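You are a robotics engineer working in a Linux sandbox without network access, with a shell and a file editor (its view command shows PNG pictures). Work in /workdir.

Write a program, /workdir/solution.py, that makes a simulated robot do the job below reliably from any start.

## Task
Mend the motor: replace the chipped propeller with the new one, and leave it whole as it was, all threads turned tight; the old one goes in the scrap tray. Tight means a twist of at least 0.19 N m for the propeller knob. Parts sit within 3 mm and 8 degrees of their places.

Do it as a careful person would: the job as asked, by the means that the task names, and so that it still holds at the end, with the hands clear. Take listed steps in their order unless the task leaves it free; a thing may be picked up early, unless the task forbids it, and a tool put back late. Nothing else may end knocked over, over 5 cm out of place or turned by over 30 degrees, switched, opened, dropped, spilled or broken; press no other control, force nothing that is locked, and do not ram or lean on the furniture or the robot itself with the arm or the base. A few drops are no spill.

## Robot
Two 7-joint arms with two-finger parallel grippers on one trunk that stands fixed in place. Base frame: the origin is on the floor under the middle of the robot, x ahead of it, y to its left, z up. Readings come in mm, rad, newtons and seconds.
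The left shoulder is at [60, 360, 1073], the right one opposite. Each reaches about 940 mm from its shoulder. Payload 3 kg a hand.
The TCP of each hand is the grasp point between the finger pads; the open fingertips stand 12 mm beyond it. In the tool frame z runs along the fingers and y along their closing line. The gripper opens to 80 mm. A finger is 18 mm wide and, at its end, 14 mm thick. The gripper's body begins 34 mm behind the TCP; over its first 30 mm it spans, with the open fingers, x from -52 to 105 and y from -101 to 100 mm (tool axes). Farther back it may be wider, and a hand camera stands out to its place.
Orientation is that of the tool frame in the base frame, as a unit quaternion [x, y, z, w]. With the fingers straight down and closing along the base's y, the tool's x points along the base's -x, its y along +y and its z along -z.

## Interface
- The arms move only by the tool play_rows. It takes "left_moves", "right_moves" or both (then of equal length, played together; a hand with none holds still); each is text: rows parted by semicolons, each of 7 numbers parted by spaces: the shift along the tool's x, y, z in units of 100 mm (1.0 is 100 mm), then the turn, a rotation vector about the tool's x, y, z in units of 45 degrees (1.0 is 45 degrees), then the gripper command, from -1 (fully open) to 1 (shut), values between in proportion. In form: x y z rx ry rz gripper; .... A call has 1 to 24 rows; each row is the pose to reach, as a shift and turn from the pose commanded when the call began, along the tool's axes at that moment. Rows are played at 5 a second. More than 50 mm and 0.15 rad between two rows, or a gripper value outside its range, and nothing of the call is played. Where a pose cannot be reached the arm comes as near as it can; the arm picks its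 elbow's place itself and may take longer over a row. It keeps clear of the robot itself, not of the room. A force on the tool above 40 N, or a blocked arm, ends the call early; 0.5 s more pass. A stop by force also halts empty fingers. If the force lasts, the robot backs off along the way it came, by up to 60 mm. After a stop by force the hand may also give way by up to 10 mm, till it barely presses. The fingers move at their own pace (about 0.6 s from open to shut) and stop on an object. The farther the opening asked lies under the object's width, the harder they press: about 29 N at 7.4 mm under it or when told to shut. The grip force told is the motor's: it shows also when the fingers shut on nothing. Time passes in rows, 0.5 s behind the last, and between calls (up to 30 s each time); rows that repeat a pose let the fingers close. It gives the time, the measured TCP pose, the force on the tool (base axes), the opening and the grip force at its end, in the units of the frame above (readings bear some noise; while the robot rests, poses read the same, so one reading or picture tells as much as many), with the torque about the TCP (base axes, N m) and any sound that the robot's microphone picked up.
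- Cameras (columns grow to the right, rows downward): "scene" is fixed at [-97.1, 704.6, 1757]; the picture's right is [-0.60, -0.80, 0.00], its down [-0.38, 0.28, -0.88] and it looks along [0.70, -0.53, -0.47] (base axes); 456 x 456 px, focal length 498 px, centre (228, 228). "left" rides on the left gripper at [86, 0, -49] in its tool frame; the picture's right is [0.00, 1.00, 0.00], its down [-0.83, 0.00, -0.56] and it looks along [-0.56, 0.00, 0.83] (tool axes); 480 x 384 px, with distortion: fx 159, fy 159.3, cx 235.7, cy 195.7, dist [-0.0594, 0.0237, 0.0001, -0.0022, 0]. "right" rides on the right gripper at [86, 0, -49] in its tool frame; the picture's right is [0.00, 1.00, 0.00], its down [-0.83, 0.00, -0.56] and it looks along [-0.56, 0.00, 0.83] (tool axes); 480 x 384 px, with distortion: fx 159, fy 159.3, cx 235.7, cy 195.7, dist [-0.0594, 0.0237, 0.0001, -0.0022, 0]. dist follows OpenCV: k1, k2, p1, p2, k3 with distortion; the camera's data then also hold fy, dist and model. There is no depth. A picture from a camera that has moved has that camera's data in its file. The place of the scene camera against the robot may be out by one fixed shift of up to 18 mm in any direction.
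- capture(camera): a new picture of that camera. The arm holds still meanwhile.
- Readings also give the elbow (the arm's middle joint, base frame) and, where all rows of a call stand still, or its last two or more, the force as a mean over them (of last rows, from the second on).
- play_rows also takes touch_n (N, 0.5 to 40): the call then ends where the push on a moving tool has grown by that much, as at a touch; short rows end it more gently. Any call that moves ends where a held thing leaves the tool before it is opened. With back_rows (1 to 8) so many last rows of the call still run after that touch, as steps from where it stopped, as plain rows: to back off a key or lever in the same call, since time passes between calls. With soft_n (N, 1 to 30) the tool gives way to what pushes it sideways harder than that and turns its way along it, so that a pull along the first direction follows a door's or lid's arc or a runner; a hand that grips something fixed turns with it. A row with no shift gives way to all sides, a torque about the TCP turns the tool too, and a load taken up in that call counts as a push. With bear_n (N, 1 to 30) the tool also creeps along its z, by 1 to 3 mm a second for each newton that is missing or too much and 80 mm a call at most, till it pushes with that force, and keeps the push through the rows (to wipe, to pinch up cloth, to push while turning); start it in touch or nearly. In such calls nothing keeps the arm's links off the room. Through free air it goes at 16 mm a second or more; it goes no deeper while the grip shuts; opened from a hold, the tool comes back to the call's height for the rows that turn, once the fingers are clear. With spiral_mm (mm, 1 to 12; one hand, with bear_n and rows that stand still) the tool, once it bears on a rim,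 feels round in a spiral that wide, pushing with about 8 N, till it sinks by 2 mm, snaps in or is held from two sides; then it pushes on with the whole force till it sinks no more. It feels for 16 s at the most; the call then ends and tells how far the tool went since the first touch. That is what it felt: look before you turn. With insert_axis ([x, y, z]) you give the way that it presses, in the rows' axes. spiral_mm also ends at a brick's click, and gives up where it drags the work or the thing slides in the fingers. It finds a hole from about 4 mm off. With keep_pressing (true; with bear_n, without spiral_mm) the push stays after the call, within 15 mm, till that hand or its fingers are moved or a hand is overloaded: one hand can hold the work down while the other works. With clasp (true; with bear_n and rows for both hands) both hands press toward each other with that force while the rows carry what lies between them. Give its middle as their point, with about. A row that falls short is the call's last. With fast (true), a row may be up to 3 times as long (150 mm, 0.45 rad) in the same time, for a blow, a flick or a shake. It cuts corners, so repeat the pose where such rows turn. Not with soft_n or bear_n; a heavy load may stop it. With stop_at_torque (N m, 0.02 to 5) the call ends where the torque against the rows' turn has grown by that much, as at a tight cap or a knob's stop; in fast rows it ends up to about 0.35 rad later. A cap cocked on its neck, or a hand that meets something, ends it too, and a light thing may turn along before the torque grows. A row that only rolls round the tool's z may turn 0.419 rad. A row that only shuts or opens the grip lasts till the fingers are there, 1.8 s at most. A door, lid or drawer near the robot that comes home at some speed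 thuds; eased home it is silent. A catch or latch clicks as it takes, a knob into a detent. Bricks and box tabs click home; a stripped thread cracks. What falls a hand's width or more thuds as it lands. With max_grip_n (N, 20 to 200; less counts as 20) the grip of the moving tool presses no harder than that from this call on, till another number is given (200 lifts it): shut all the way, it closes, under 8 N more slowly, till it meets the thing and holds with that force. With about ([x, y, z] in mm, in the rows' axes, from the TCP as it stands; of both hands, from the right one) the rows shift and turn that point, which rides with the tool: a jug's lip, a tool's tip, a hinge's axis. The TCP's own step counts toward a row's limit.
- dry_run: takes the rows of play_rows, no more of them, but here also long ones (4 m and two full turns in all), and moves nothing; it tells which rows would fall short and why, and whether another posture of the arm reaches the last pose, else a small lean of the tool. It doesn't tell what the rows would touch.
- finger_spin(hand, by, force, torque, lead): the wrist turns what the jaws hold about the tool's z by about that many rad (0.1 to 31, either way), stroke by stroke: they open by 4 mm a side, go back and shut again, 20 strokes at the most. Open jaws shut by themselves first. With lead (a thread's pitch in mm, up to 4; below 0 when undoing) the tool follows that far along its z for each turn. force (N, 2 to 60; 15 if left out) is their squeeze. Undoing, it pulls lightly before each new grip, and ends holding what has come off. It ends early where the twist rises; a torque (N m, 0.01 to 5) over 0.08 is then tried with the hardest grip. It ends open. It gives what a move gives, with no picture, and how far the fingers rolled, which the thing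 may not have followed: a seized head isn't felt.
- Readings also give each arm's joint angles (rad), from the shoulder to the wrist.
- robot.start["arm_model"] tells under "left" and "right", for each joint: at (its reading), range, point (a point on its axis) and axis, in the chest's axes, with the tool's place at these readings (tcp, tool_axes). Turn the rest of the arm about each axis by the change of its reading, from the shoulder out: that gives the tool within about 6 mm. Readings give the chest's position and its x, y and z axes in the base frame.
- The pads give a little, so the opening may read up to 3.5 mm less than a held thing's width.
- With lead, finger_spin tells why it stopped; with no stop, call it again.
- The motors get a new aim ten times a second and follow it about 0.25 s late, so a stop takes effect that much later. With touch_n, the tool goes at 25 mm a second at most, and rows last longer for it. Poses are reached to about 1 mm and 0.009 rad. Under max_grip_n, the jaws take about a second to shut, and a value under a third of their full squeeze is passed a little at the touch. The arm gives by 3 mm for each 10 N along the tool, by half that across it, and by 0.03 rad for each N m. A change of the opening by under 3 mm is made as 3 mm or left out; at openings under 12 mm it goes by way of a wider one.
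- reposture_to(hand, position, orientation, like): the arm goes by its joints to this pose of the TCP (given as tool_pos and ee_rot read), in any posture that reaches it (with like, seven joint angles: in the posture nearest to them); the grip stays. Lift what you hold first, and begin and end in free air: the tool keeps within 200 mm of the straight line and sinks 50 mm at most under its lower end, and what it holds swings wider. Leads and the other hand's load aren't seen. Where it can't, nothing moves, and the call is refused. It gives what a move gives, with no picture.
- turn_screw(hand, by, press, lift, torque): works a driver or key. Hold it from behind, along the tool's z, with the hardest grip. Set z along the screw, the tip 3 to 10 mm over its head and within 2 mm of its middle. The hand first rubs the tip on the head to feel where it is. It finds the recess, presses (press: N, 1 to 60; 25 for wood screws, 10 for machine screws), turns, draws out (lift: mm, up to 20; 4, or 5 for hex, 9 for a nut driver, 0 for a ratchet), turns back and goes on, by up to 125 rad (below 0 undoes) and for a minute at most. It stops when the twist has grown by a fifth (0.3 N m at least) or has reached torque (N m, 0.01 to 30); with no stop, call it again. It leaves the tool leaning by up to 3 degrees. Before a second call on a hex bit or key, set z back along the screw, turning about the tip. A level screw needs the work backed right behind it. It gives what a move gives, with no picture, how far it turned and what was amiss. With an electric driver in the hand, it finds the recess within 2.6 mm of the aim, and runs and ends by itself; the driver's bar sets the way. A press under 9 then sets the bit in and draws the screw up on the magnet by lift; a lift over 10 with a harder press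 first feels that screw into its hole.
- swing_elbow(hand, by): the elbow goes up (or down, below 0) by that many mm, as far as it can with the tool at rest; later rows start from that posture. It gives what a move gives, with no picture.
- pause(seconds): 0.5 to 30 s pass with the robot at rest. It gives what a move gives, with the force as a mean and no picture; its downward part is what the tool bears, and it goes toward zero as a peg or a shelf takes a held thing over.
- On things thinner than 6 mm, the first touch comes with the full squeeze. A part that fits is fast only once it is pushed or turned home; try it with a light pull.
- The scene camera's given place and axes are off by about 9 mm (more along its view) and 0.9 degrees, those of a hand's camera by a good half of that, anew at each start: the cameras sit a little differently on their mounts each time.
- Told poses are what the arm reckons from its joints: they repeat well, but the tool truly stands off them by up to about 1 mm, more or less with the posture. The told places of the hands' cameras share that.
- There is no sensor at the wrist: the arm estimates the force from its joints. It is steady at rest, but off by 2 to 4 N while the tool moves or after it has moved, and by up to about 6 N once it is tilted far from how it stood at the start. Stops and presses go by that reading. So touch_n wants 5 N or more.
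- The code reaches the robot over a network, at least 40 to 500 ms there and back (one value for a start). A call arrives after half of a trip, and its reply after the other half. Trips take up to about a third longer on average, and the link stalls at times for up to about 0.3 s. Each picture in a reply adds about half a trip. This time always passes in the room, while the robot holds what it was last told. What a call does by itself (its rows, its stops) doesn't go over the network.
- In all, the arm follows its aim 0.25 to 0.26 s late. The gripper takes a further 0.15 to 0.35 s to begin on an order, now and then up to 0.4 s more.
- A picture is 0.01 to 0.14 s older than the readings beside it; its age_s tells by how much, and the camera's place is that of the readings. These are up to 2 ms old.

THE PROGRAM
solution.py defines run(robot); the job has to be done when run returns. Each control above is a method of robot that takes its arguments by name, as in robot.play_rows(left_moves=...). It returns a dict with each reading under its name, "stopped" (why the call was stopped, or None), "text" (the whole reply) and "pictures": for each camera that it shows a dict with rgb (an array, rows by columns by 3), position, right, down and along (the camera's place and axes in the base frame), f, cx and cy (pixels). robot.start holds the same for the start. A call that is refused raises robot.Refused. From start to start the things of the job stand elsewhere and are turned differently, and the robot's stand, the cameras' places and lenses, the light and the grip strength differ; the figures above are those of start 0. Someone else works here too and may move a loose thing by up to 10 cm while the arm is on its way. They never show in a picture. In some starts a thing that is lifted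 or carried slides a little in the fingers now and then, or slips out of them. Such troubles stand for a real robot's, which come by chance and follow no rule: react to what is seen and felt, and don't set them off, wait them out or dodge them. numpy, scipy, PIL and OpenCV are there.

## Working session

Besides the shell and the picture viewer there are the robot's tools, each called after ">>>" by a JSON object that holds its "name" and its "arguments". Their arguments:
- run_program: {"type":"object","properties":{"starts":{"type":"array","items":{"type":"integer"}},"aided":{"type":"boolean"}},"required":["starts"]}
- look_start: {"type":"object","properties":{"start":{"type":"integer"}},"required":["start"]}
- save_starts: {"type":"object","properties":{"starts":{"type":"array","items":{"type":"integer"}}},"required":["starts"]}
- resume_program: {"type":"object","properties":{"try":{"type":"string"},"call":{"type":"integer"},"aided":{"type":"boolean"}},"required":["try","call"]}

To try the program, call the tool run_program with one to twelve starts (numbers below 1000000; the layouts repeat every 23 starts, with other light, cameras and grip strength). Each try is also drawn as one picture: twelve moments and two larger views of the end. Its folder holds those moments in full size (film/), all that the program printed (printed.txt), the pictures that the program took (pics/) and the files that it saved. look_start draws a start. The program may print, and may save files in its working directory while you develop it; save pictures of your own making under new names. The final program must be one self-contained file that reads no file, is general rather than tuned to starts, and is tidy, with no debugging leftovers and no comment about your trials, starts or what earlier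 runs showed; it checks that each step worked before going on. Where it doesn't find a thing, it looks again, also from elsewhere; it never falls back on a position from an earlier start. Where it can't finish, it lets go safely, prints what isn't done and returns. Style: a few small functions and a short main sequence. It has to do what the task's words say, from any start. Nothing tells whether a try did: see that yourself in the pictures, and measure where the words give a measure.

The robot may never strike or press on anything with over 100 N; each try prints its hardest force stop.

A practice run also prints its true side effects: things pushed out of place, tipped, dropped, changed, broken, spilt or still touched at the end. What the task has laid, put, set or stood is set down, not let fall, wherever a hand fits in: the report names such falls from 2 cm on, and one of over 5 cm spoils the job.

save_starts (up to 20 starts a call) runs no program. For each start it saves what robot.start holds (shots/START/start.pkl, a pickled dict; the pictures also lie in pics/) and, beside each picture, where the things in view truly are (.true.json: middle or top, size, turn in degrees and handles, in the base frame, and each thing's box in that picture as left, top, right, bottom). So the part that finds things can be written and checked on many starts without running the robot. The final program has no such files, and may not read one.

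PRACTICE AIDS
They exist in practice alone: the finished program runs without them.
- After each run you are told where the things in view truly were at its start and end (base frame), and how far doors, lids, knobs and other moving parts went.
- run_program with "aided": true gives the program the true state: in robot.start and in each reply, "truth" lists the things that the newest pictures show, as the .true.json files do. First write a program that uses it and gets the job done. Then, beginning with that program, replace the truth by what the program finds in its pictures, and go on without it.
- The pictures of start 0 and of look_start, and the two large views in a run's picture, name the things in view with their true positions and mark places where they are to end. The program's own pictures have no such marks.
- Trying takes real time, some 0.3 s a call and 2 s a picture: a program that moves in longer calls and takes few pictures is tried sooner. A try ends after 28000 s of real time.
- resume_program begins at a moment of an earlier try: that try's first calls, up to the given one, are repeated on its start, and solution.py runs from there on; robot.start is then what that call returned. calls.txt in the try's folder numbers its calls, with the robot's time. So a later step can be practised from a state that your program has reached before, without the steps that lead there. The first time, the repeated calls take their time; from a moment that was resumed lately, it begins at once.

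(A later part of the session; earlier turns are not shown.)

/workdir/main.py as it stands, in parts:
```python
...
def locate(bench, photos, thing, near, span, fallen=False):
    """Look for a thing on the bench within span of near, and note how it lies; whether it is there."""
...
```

>>> {"name": "run_program", "arguments": {"starts": [4,14,15,6], "aided": true}}

```text
start 4: the program ran to its end; ended at 395 s after 90 calls; force stops 0; side effects: none; picture: runs/015_start4/film.png
truly, at the start (base frame, mm): new propeller middle [690.0, 300.0, 760.0], turned -157.0 degrees; anode washer middle [720.0, 86.0, 1008.0], turned -87.0 degrees; propeller knob middle [720.0, 83.0, 1022.0], turned -87.0 degrees; chipped propeller middle [720.0, 86.0, 983.0], turned -87.0 degrees; scrap tray top [622.0, -166.0, 744.0], turned -80.0 degrees
truly, at the end (base frame, mm): new propeller middle [690.0, 300.0, 760.0], turned -157.0 degrees; anode washer middle [720.0, 86.0, 1008.0], turned -87.0 degrees; propeller knob middle [544.0, 238.0, 754.0], turned 147.0 degrees; chipped propeller middle [720.0, 86.0, 983.0], turned -87.0 degrees; scrap tray top [622.0, -166.0, 744.0], turned -80.0 degrees
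tipped 0
Stopped the left hand can't get at the knob

start 14: the program ran to its end; ended at 1191 s after 434 calls; force stops 0; side effects: none; picture: runs/015_start14/film.png
truly, at the start (base frame, mm): new propeller middle [598.0, 13.0, 760.0], turned 86.0 degrees; anode washer middle [732.0, -83.0, 1008.0], turned -93.0 degrees; propeller knob middle [732.0, -86.0, 1022.0], turned -93.0 degrees; chipped propeller middle [732.0, -83.0, 983.0], turned -93.0 degrees; scrap tray top [637.0, -355.0, 744.0], turned -100.0 degrees
truly, at the end (base frame, mm): new propeller middle [598.0, 13.0, 760.0], turned 86.0 degrees; anode washer middle [732.0, -83.0, 1008.0], turned -93.0 degrees; propeller knob middle [556.0, -412.0, 752.0], turned 28.0 degrees; chipped propeller middle [732.0, -83.0, 983.0], turned -93.0 degrees; scrap tray top [613.0, -343.0, 744.0], turned -109.0 degrees
tipped 0
Trying again: the knob slipped out of the fingers.
Trying again: the knob slipped out of the fingers.
Trying again: the knob slipped out of the fingers.
Trying again: the fingers missed the knob.
Trying again: the fingers missed the knob.
Stopped too many tries with the knob

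start 15: the program ran to its end; ended at 919 s after 227 calls; force stops 0; side effects: none; picture: runs/015_start15/film.png
truly, at the start (base frame, mm): new propeller middle [712.0, 445.0, 760.0], turned 73.0 degrees; anode washer middle [781.0, 153.0, 1008.0], turned -85.0 degrees; propeller knob middle [782.0, 150.0, 1022.0], turned -85.0 degrees; chipped propeller middle [781.0, 153.0, 983.0], turned -85.0 degrees; scrap tray top [761.0, -142.0, 744.0], turned -56.0 degrees
truly, at the end (base frame, mm): new propeller middle [712.0, 445.0, 760.0], turned 73.0 degrees; anode washer middle [782.0, 153.0, 1008.0], turned -87.0 degrees; propeller knob middle [779.0, 155.0, 1022.0], turned 138.0 degrees; chipped propeller middle [781.0, 153.0, 983.0], turned -85.0 degrees; scrap tray top [761.0, -142.0, 744.0], turned -56.0 degrees
tipped 0
tipped 1
all done

start 6: the program ran to its end; ended at 977 s after 228 calls; force stops 0; side effects: prop knob on the floor; picture: runs/015_start6/film.png
truly, at the start (base frame, mm): new propeller middle [607.0, 139.0, 760.0], turned 175.0 degrees; anode washer middle [693.0, -18.0, 1008.0], turned -87.0 degrees; propeller knob middle [693.0, -21.0, 1022.0], turned -87.0 degrees; chipped propeller middle [693.0, -18.0, 983.0], turned -87.0 degrees; scrap tray top [642.0, -247.0, 744.0], turned -94.0 degrees
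truly, at the end (base frame, mm): new propeller middle [607.0, 139.0, 760.0], turned 175.0 degrees; anode washer middle [693.0, -18.0, 1008.0], turned -87.0 degrees; propeller knob middle [733.0, 1167.0, 8.0], turned 107.0 degrees; chipped propeller middle [693.0, -18.0, 983.0], turned -87.0 degrees; scrap tray top [642.0, -248.0, 744.0], turned -94.0 degrees
Trying again: the knob slipped out of the fingers.
Trying again: the right hand can't get at the knob.
Trying again: the right hand can't get at the knob.
Trying again: the right hand can't get at the knob.
Trying again: the right hand can't get at the knob.
Trying again: the right hand can't get at the knob.
Trying again: the right hand can't get at the knob.
Trying again: the right hand can't get at the knob.
Trying again: the right hand can't get at the knob.
Trying again: the right hand can't get at the knob.
Trying again: the right hand can't get at the knob.
Trying again: the right hand can't get at the knob.
Trying again: the right hand can't get at the knob.
Trying again: the right hand can't get at the knob.
Trying again: the right hand can't get at the knob.
Trying again: the right hand can't get at the knob.
Stopped too many tries with the knob
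```

```bash
cd /workdir && cat > tr.sh <<'E'
#!/bin/bash
# tr.sh run from-pattern to-pattern [width] [all]
F='^[0-9]+ [a-z_]*/?(travel|lookouts|park) [lrc].*[0-9] +$|capture|> locate.* s0 '
[ -n "$5" ] && F='capture|> locate.* s0 '
sed -n "/$2/,/$3/p" runs/$1/trace.txt | grep -v -E "$F" | sed 's/, /,/g; s/\.0\([], ]\)/\1/g; s/touch_n=/n/; s/^\([0-9]*\) [a-z_]*\//\1 /; s/ t[0-9]* \[/ [/; s/F \[[^]]*,\([^],]*\)\]/Fz\1/; s/stopped in row [0-9]* ([a-z]* hand)//; s/; the commanded pose is[a-z ]*//; s/the [a-z]* tool went since the first touch/went/; s/ Tz [-0-9.]*//; s/  */ /g' | cut -c1-${4:-170}
E
./tr.sh 015_start4 '> find_things' 'Stopped' 190; echo; ./tr.sh 015_start15 '> find_things' 'probe' 150 | tail -n +12 | grep -v -E 'grip_part|run '
```

```text
 > find_things (720.2,86.2) z 740.3 old -87.25 knob -86 T[720,86,983] y-87 t0
 > hover knob (720.4,83.2) y4 p0 gap 8
47 grip_part l [720.4,82.9,1067.9] y4.4 Fz-2.1 w 52.1 0.1 
48 grip_part l [720.3,82.6,1027.2] y4.4 Fz-1.4 w 52.1 0 n7 
49 grip_part l [720.5,83.6,1027.5] y4.4 Fz-1.6 w 35.3 27.5 
50 take l [720.5,83.6,1027.5] y4.2 Fz-17.4 w 35.3 28 T[720,83,1022] y-87 t0
51 take l [720.5,83.6,1027.5] y4.2 Fz-1.8 w 35.3 28.1 T[720,83,1022] y-87 t0
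52 take l [723.1,86.2,1029.8] y85.2 Fz-1.2 w 54.5 0.1 ['fingers rolled: -13.98','strokes: 6'] T[723,86,1024] y-2 t0
53 take l [718.2,85.5,1032] y85.5 Fz-0.7 w 54.1 0.1 ['fingers rolled: -15.708','strokes: 6'] T[717,85,1027] y-176 t0
54 take l [721.9,86,1038.7] y86.3 Fz-1 w 36.7 27.6 ['fingers rolled: -9.425','strokes: 4','stopped: it has come off its thread and is still held'] T[722,86,1034] y8 t1
55 take l [721.7,86.1,1054.4] y86.3 Fz-2.3 w 36.7 28 T[722,86,1049] y8 t1
56 travel l [721.6,86.3,1079.5] y86.3 Fz-2 w 36.7 27.8 T[722,86,1075] y8 t1
57 travel l [563,214.4,1080.3] y25.1 Fz-0.8 w 36.7 27.5 T[564,213,1075] y-54 t1
58 travel l [562.9,213.4,799.2] y25.2 Fz-0.2 w 36.7 28.4 T[564,213,794] y-53 t1
59 set_down l [564,213.2,752.9] y25.2 Fz-1.8 w 36.7 27.4 n7 ['touch'] T[565,212,748] y-54 t0
60 set_down l [563.4,213.2,752.7] y25.2 Fz-1 w 36.7 27.4 n7 ['touch'] T[564,212,748] y-54 t0
61 set_down l [563.4,213.2,752.7] y25.2 Fz-1.3 w 51.7 0 
62 set_down l [562.9,213.7,793] y25.2 Fz-1.5 w 51.7 0.1 
 > hover knob (562.6,217.7) y3 p0 gap 21
64 inspect l [562,218.2,793.8] y2.8 Fz-2.7 w 79.6 0 
 > inspect knob True bore [0.74,0.57] (562.7,215.1) y67 T[564,212,748] y-54 t0
 > hover knob (562.3,211.1) y37 p-25 gap 28
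67 grip_part l [561.8,211.8,797.7] y36.7 p-25 Fz-1.4 w 52.6 0.1 
68 grip_part l [562,211.5,757.2] y36.7 p-25 Fz0.1 w 52.6 0 n7 
69 grip_part l [562,211.5,757.3] y36.7 p-25 Fz0.1 w 35.3 28.1 
70 l [561.8,211.9,797.2] y36.7 p-25 Fz-0.5 w 35.3 27.9 T[564,213,788] y-54 t0
71 travel l [562.3,210.6,1080.7] y36.7 p-25 Fz-0.9 w 35.3 27.9 T[564,212,1071] y-54 t0
72 travel l [549.5,226.1,1080.5] y-105 p48 Fz-1.2 w 35.3 27.9 T[551,234,1075] y165 t73
73 travel l [549.5,227.9,1080.2] y-118 p55 Fz-2 w 35.3 27.8 T[553,235,1075] y152 t80
74 travel l [548.6,227.8,819.9] y-117.8 p55 Fz-1.4 w 35.3 28.2 T[552,235,815] y152 t80
75 set_down l [548.8,228.1,767] y-117.7 p55 Fz-0.7 w 35.3 28.2 n7 T[552,235,762] y152 t80
76 set_down l [548.8,228.1,767] y-117.7 p55 Fz-0.4 w 51.3 0.1 
77 set_down l [548.4,228.2,806.4] y-117.9 p55 Fz-2.4 w 51.3 0 
 > locate knob True n2 s600 [0.67,0.69] (547.4,234.0) y56 EDGE UPSET T[544,238,754] y147 t90
 > locate knob True n1 s20 [0.6,0.87] (545.5,237.1) y56 EDGE UPSET T[544,238,754] y147 t90
## tipped 0
 > hover knob (544,234.7) y56 p-25 gap 35
 > locate knob True n1 s130 [0.68] (577,274.0) y138 EDGE UPSET T[544,238,754] y147 t90
 > inspect knob True bore [0.19,0.08] (577,274.0) y138 EDGE UPSET T[544,238,754] y147 t90
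## Stopped the left hand can't get at the knob

56 travel l [783.5,153.2,1079.8] y86 Fz0 w 36.5 30.3 T[785,154,1076] y7 t1
57 travel l [633.7,307.2,1079.7] y87.2 Fz-0.7 w 36.5 30.4 T[635,308,1076] y8 t1
58 travel l [633.5,307.1,799] y87.2 Fz-1.4 w 36.5 30 T[635,308,795] y8 t1
59 set_down l [633.6,307.5,752.2] y87.2 Fz1.5 w 36.5 30.3 n7 ['touch'] T[635,308,749] y8 t1
60 set_down l [633.5,307.5,752.2] y87.2 Fz1.3 w 36.5 30.1 n7 ['touch'] T[635,308,749] y8 t1
61 set_down l [633.5,307.5,752.2] y87.2 Fz0.4 w 51.5 0 
62 set_down l [633,306.9,792.1] y87.2 Fz-1.3 w 51.5 0 
 > hover knob (628.8,309.5) y64 p0 gap 19
64 inspect l [628.3,309,793.2] y64.4 Fz0.4 w 79.4 0.1 
 > inspect knob True bore [0.58,0.52] (630.7,307.8) y8 T[634,308,748] y8 t0
 > hover knob (626.7,308.4) y38 p-25 gap 32
73 l [626.5,308.2,796.7] y38.2 p-25 Fz-2.4 w 35.2 30.2 T[634,309,788] y8 t0
74 travel l [625.8,307.4,1080.1] y38.2 p-25 Fz-1.2 w 35.2 30 T[633,308,1071] y8 t0
75 travel l [603.1,318.4,1079.7] y-85.4 p55 Fz0.4 w 35.2 29.8 T[598,326,1073] y-159 t80
76 travel l [603.7,319.5,819.2] y-85.4 p55 Fz0.7 w 35.2 30 T[599,327,813] y-159 t80
77 set_down l [603.5,319.1,767] y-85.4 p55 Fz1.1 w 35.2 30.6 n7 T[599,327,760] y-159 t80
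78 set_down l [603.4,319.1,767] y-85.4 p55 Fz1.3 w 51.2 0.1 
79 set_down l [602.9,319.8,806.6] y-85.3 p55 Fz-0.1 w 51.2 0.1 
 > locate knob True n2 s600 [0.71,0.69] (608.9,325.5) y98 T[607,322,754] y-173 t90
 > locate knob True n1 s20 [0.65,0.84] (608.6,322.7) y99 EDGE UPSET T[607,322,754] y-173 t90
## tipped 0
 > hover knob (608.2,325.4) y-81 p-25 gap 6
 > locate knob True n1 s130 [0.66] (607.3,332.7) y99 EDGE UPSET T[607,322,754] y-173 t90
 > inspect knob True bore [0.13,0.13] (607.3,332.7) y99 EDGE UPSET T[607,322,754] y-173 t90
 > hover knob (606.9,335.4) y-81 p-25 gap 4
 > locate knob True n1 s130 [0.66] (606.7,333.6) y99 EDGE UPSET T[607,322,754] y-173 t90
 > inspect knob True bore [0.12,0.13] (606.7,333.6) y99 EDGE UPSET T[607,322,754] y-173 t90
 > hover knob (606.3,336.3) y-81 p-25 gap 4
99 l [606.3,336.1,796.5] y-80.7 p-25 Fz-1.7 w 37.1 29.6 T[606,321,793] y-172 t90
100 travel l [575.9,335.3,796] y-80.7 p-25 Fz0.6 w 37.1 29.9 T[576,321,793] y-172 t90
101 travel l [593,258.4,819.6] y-115 p55 Fz-2.5 w 37.1 30 T[591,261,805] y125 t171
102 set_down l [593.3,258.5,766.8] y-115.1 p55 Fz0.2 w 37.1 29.9 n7 T[591,261,752] y125 t170
103 set_down l [593.3,258.5,766.7] y-115.1 p55 Fz0.4 w 51.2 0.1 
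104 set_down l [592.5,259.1,806.2] y-115.3 p55 Fz-1.7 w 51.2 0.1 
 > locate knob True n2 s600 [0.87,0.59] (594.2,256.5) y1 T[592,258,748] y124 t180
 > locate knob True n1 s20 [0.89,0.6] (593.9,256.8) y2 T[592,258,748] y124 t180
## tipped 1
 > hover knob (592.5,254.2) y-28 p0 gap 33
 > locate knob True n1 s130 [0.94] (593.3,255.2) y5 T[592,258,748] y124 t180
 > inspect knob True bore [0.3,0.12] (593.3,255.2) y5 UPSET T[592,258,748] y124 t180
 > hover knob (589.6,253.7) y-25 p-25 gap 47
121 take l [590,254.7,797.4] y-25.1 p-25 Fz-1.9 w 35.2 30.2 T[593,259,788] y124 t180
122 travel l [587.7,334.9,820] y-85.8 p55 Fz-1.2 w 35.2 29.7 T[591,345,818] y21 t100
123 set_down l [587.1,335.1,766.8] y-85.7 p55 Fz0.4 w 35.2 30 n7 T[591,345,764] y21 t100
124 set_down l [587.2,335.2,767] y-85.6 p55 Fz0.4 w 51.2 0.1 
125 set_down l [586.8,334.8,806.2] y-85.6 p55 Fz-1.9 w 51.2 0 
 > locate knob True n2 s600 [0.67,0.75] (586.4,330.5) y29 EDGE UPSET T[583,331,758] y52 t90
 > locate knob True n1 s20 [0.63,0.81] (582.3,333.3) y48 EDGE UPSET T[583,331,758] y52 t90
 > hover knob (580.5,331.2) y48 p-25 gap 65
 > locate knob True n1 s130 [0.66] (575.4,324.8) y48 EDGE UPSET T[583,331,758] y52 t90
 > inspect knob True bore [0.12,0.26] (575.4,324.8) y48 EDGE UPSET T[583,331,758] y52 t90
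 > hover knob (573.6,322.7) y48 p-25 gap 70
 > locate knob True n1 s130 [0.65] (574.7,323.2) y48 EDGE UPSET T[583,331,758] y52 t90
 > inspect knob True bore [0.12,0.25] (574.7,323.2) y48 EDGE UPSET T[583,331,758] y52 t90
 > hover knob (572.9,321.1) y48 p-25 gap 70
143 take l [573.2,321.8,797.5] y47.7 p-25 Fz-3.2 w 37.1 30.1 T[583,332,798] y25 t90
144 travel l [592.1,253.6,818] y-96.4 p45 Fz-2.4 w 37.1 30.3 T[592,249,805] y-97 t161
145 travel l [594,244.4,819.9] y-116.8 p55 Fz-1.9 w 37.1 30.1 T[593,243,807] y-116 t170
146 set_down l [593.9,244.1,766.9] y-116.6 p55 Fz-2 w 37.1 30.1 n7 T[593,242,754] y-116 t170
147 set_down l [593.9,244.1,767] y-116.6 p55 Fz-1.9 w 51.2 0.1 
148 set_down l [593.5,244.4,807.1] y-116.7 p55 Fz-2.4 w 51.2 0.1 
 > locate knob True n2 s600 [0.89,0.61] (591.4,244.3) y115 T[589,241,748] y-123 t180
 > locate knob True n1 s20 [0.89,0.59] (591.4,244.0) y1 T[589,241,748] y-123 t180
 > hover knob (590,241.4) y-29 p0 gap 42
 > locate knob True n1 s130 [0.95] (590.8,242.7) y117 T[589,241,748] y-123 t180
 > inspect knob True bore [0.29,0.13] (590.8,242.7) y117 UPSET T[589,241,748] y-123 t180
 > hover knob (586.9,241.7) y-33 p-25 gap 47
163 take l [586.4,241.4,797.3] y-33.4 p-25 Fz-2.7 w 35.2 30.1 T[589,240,788] y-123 t180
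164 travel l [603.5,320.3,820] y-86.5 p55 Fz-0.6 w 35.2 29.6 T[603,329,815] y-177 t100
165 set_down l [603.8,320.1,766.9] y-86.4 p55 Fz-0.1 w 35.2 30.1 n7 T[603,329,762] y-177 t101
166 set_down l [603.8,320.1,767] y-86.4 p55 Fz0.1 w 51.2 0 
167 set_down l [603.5,320.4,806.8] y-86.4 p55 Fz-2.9 w 51.2 0.1 
 > locate knob True n2 s600 [0.89,0.58] (600.5,308.0) y31 T[597,308,748] y153 t0
 > locate knob True n1 s20 [0.91,0.6] (600.2,307.4) y29 T[597,308,748] y153 t0
 > hover knob (600.2,304.4) y-1 p0 gap 39
 > inspect knob True bore [0.51,0.45] (599.8,306.6) y32 T[597,308,748] y153 t0
 > hover knob (600,303.6) y2 p0 gap 42
 > see_hole bore 0.53 offset (-0.7,2.8) T[597,308,748] y152 t0
182 take l [600.1,303.7,794] y1.9 Fz-1.8 w 35.2 30.4 T[598,308,788] y152 t0
183 travel l [600.2,303.6,1080.9] y1.9 Fz-2.3 w 35.2 29.7 T[598,308,1075] y152 t0
184 travel l [781.2,151.4,1079.8] y2.5 Fz-1.9 w 35.2 29.6 T[779,156,1074] y153 t0
 > see_hole bore 0.56 offset (-0.9,3.2) T[779,156,1074] y153 t0
186 onto_shaft l [782.6,149.4,1052.4] y2.5 Fz-0.5 w 35.2 30.5 T[780,154,1047] y153 t0
187 onto_shaft l [781.9,149.2,1038.9] y2.5 Fz-1.1 w 35.2 30.2 n7 ['touch'] T[779,154,1033] y153 t0
188 onto_shaft l [781.2,149.5,1034] y2.5 Fz0.2 w 35.2 30.2 n7 ['touch'] T[779,154,1028] y153 t0
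189 onto_shaft l [781.4,149.3,1033.9] y2.5 Fz-0.1 w 35.2 30.1 n7 ['touch'] T[779,154,1028] y153 t0
190 onto_shaft l [781.6,149.7,1033.9] y2.3 Fz1.7 w 35.2 29.8 bear_n=8 spiral_mm=4 ['went: [0.3,0.3,0]',': it sank and bears again,or is held from two 
191 start_knob l [783,154.8,1033.4] y149.1 Fz8.5 w 35.5 29.9 bear_n=6 T[783,150,1028] y-60 t0
192 start_knob l [783,154.8,1033.5] y149 Fz-18.8 w 35.2 30.1 T[783,150,1028] y-61 t0
193 start_knob l [783,154.8,1033.4] y149 Fz-10.8 w 35.2 30.4 T[783,150,1028] y-61 t0
194 start_knob l [782.9,154.8,1033.9] y149 Fz-0.5 w 51.2 0.1 
195 start_knob l [782.3,155.1,1073.7] y149 Fz0.4 w 51.2 0.1 
196 probe l [781.2,153.2,1074] y149 Fz-0.8 w 51.2 0.1 
```

```bash
cd /workdir && ./tr.sh 015_start6 '> find_things' "can't get" 190;  ./tr.sh 015_start14 'tipped 0' 'Stopped' 150 | grep -E '>|##|set_down.*T\[|left the' | head -70
```

```text
 > find_things (693,-18.0) z 740.1 old -87.25 knob -87 T[693,-18,983] y-87 t0
 > hover knob (693.2,-21.0) y3 p0 gap 8
47 grip_part r [693.3,-21,1067.8] y3 Fz-0.5 w 52.6 0 
48 grip_part r [693.2,-21,1026.9] y3 Fz2 w 52.6 0 n7 
49 grip_part r [693.2,-20.9,1027.2] y3 Fz2.1 w 35.2 40.1 
50 take r [693.2,-20.9,1027.2] y3 Fz-17.4 w 35.2 40.2 T[693,-21,1022] y-87 t0
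51 take r [693.2,-20.9,1027.2] y3 Fz-1 w 35.2 40.2 T[693,-21,1022] y-87 t0
52 take r [695.1,-20,1029] y-126.8 Fz2.6 w 54.4 0 ['fingers rolled: -13.456','strokes: 6'] T[695,-20,1024] y-38 t0
53 take r [694.8,-20.2,1030.3] y-126 Fz0.3 w 54.6 0.1 ['fingers rolled: -12.566','strokes: 5'] T[695,-20,1026] y-38 t0
54 take r [695.3,-20.7,1038.3] y-125.7 Fz1.6 w 35.5 27 ['fingers rolled: -12.566','strokes: 5','stopped: it has come off its thread and is still held'] T[696,-20,1033] y-37 t1
55 take r [695.8,-20.5,1054] y-125.7 Fz1.4 w 35.4 39.2 T[696,-20,1049] y-37 t1
56 travel r [695.1,-20.5,1079.6] y-125.6 Fz0.2 w 35.4 39.2 T[695,-20,1075] y-37 t0
57 travel r [608.9,-104.6,1080] y115.2 Fz0.4 w 17.3 0.2 ['heard: thud',': the held thing left the tool'] T[464,12,797] y-5 t146
## Trying again: the knob slipped out of the fingers.
58 recover r [608.9,-104.6,1079.7] y115.2 Fz0.4 w 52.6 0 ['heard: thud'] 
 > locate knob False n2 s600 [0.21,0.2] (693,-18.0) y-87 T[733,1167,8] y107 t180
 > locate knob False n3 s600 [0.21,0.33] (693,-18.0) y-87 T[733,1167,8] y107 t180
 > locate knob False n4 s600 [0.29,0.33] (693,-18.0) y-87 T[733,1167,8] y107 t180
 > locate knob False n5 s600 [0.29,0.33] (693,-18.0) y-87 T[733,1167,8] y107 t180
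 > locate knob True n6 s600 [0.5,0.53] (916.1,94.9) y160 EDGE UPSET T[733,1167,8] y107 t180
 > locate knob True n1 s20 [0.77,0.7] (914.5,112.4) y52 T[733,1167,8] y107 t180
## Trying again: the right hand can't get at the knob.
## tipped 0
 > hover knob (544.9,-197.4) y-46 p0 gap 27
 > locate knob True n1 s130 [0.93] (546.8,-196.3) y104 T[549,-215,762] y26 t80
 > inspect knob True bore [0.27,0.03] (546.8,-196.3) y104 UPSET T[549,-215,762] y26 t80
 > hover knob (542.7,-196.4) y-46 p-25 gap 24
 > locate knob True n1 s130 [0.84] (544,-194.7) y107 T[549,-215,762] y26 t80
 > inspect knob True bore [0.23,-0.06] (544,-194.7) y107 UPSET T[549,-215,762] y26 t80
 > hover knob (539.9,-195.0) y-43 p-25 gap 22
100 set_down r [733.1,-564.7,766.9] y-94 p55 Fz2.5 w 35.2 42.2 n7 T[738,-557,758] y-21 t100
 > locate knob True n2 s600 [0.73,0.53] (728.3,-562.7) y9 T[729,-561,754] y-7 t90
 > locate knob True n1 s20 [0.67,0.8] (727.6,-559.9) y82 EDGE UPSET T[729,-561,754] y-7 t90
 > hover knob (727.2,-562.7) y82 p-25 gap 18
 > locate knob True n1 s130 [0.67] (725.1,-571.5) y81 EDGE UPSET T[729,-561,754] y-7 t90
 > inspect knob True bore [0.15,0.24] (725.1,-571.5) y81 EDGE UPSET T[729,-561,754] y-7 t90
 > hover knob (724.7,-574.3) y81 p-25 gap 24
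 > locate knob True n1 s130 [0.65] (724.5,-573.1) y81 EDGE UPSET T[729,-561,754] y-7 t90
 > inspect knob True bore [0.14,0.25] (724.5,-573.1) y81 EDGE UPSET T[729,-561,754] y-7 t90
 > hover knob (724.1,-575.9) y81 p-25 gap 25
127 set_down r [544.4,-207.9,766.8] y116.8 p55 Fz1.4 w 36.8 41.9 n7 T[548,-208,752] y-3 t170
 > locate knob True n2 s600 [0.81,0.53] (547.4,-209.1) y1 T[548,-208,752] y-3 t170
 > locate knob True n1 s20 [0.9,0.59] (546.8,-209.1) y1 T[548,-208,752] y-3 t170
 > hover knob (545.3,-211.8) y-29 p0 gap 25
 > locate knob True n1 s130 [0.94] (545.5,-209.7) y0 T[548,-208,752] y-3 t170
 > inspect knob True bore [0.26,0] (545.5,-209.7) y0 UPSET T[548,-208,752] y-3 t170
 > hover knob (541.6,-210.9) y-30 p-25 gap 32
148 set_down r [733.4,-565.1,767.3] y-93.7 p55 Fz0.1 w 35.2 41.6 n7 T[738,-557,761] y-22 t100
 > locate knob True n2 s600 [0.68,0.51] (728.6,-560.8) y20 T[731,-562,754] y-5 t90
 > locate knob True n1 s20 [0.71,0.72] (728.2,-561.4) y81 EDGE UPSET T[731,-562,754] y-5 t90
 > hover knob (727.8,-564.2) y81 p-25 gap 19
 > locate knob True n1 s130 [0.66] (726,-573.0) y82 EDGE UPSET T[731,-562,754] y-5 t90
 > inspect knob True bore [0.16,0.24] (726,-573.0) y82 EDGE UPSET T[731,-562,754] y-5 t90
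 > hover knob (725.6,-575.8) y82 p-25 gap 22
 > locate knob True n1 s130 [0.65] (725.4,-573.3) y82 EDGE UPSET T[731,-562,754] y-5 t90
 > inspect knob True bore [0.15,0.26] (725.4,-573.3) y82 EDGE UPSET T[731,-562,754] y-5 t90
 > hover knob (725,-576.1) y82 p-25 gap 23
174 set_down r [545.8,-207.4,767.2] y116.7 p55 Fz2.3 w 36.8 42.1 n7 T[549,-207,752] y-3 t170
 > locate knob True n2 s600 [0.83,0.53] (546.7,-205.3) y1 T[548,-206,748] y0 t180
 > locate knob True n1 s20 [0.87,0.58] (545.4,-206.5) y5 T[548,-206,748] y0 t180
 > hover knob (544.1,-209.3) y-25 p0 gap 25
 > locate knob True n1 s130 [0.94] (545.4,-206.5) y1 T[548,-206,748] y0 t180
 > inspect knob True bore [0.25,-0.01] (545.4,-206.5) y1 UPSET T[548,-206,748] y0 t180
 > hover knob (541.5,-207.8) y-29 p-25 gap 30
195 set_down r [733.7,-564.6,767.3] y-93.8 p55 Fz3 w 35.2 41.8 n7 T[739,-555,762] y-24 t101
 > locate knob True n2 s600 [0.72,0.51] (728.3,-562.1) y8 T[730,-562,754] y-8 t90
 > locate knob True n1 s20 [0.66,0.78] (727.7,-560.2) y75 EDGE UPSET T[730,-562,754] y-8 t90
 > hover knob (727,-562.9) y75 p-25 gap 25
 > locate knob True n1 s130 [0.66] (723.7,-571.5) y81 EDGE UPSET T[730,-562,754] y-8 t90
 > inspect knob True bore [0.16,0.25] (723.7,-571.5) y81 EDGE UPSET T[730,-562,754] y-8 t90
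 > hover knob (723.3,-574.3) y81 p-25 gap 25
 > locate knob True n1 s130 [0.66] (723.7,-572.4) y81 EDGE UPSET T[730,-562,754] y-8 t90
 > inspect knob True bore [0.14,0.24] (723.7,-572.4) y81 EDGE UPSET T[730,-562,754] y-8 t90
 > hover knob (723.3,-575.2) y81 p-25 gap 25
220 set_down r [545.4,-207,766.9] y116.1 p55 Fz2.1 w 36.8 42.2 n7 T[548,-207,752] y-3 t170
 > locate knob True n2 s600 [0.81,0.52] (546.8,-204.4) y119 T[547,-205,748] y-3 t180
 > locate knob True n1 s20 [0.84,0.56] (545.5,-205.3) y1 T[547,-205,748] y-3 t180
 > hover knob (544,-208.0) y-29 p0 gap 26
 > locate knob True n1 s130 [0.94] (544.5,-205.3) y0 T[547,-205,748] y-3 t180
 > inspect knob True bore [0.26,-0] (544.5,-205.3) y0 UPSET T[547,-205,748] y-3 t180
 > hover knob (540.6,-206.5) y-30 p-25 gap 29
241 set_down r [733.8,-564.3,767] y-93.6 p55 Fz1.4 w 34.8 39.1 n7 T[739,-551,761] y-32 t107
 > locate knob True n2 s600 [0.79,0.59] (732.4,-564.3) y57 T[731,-562,754] y13 t90
 > locate knob True n1 s20 [0.68,0.74] (728.6,-561.5) y103 EDGE UPSET T[731,-562,754] y13 t90
 > hover knob (729.2,-564.2) y103 p-25 gap 5
 > locate knob True n1 s130 [0.67] (730.8,-573.4) y102 EDGE UPSET T[731,-562,754] y13 t90
 > inspect knob True bore [0.14,0.23] (730.8,-573.4) y102 EDGE UPSET T[731,-562,754] y13 t90
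 > hover knob (731.4,-576.2) y102 p-25 gap 4
 > locate knob True n1 s130 [0.66] (729.6,-574.0) y102 EDGE UPSET T[731,-562,754] y13 t90
 > inspect knob True bore [0.14,0.24] (729.6,-574.0) y102 EDGE UPSET T[731,-562,754] y13 t90
 > hover knob (730.2,-576.8) y102 p-25 gap 5
271 set_down r [545.4,-207.2,766.9] y116.6 p55 Fz0.5 w 36.8 41.9 n7 T[549,-207,752] y-3 t170
```

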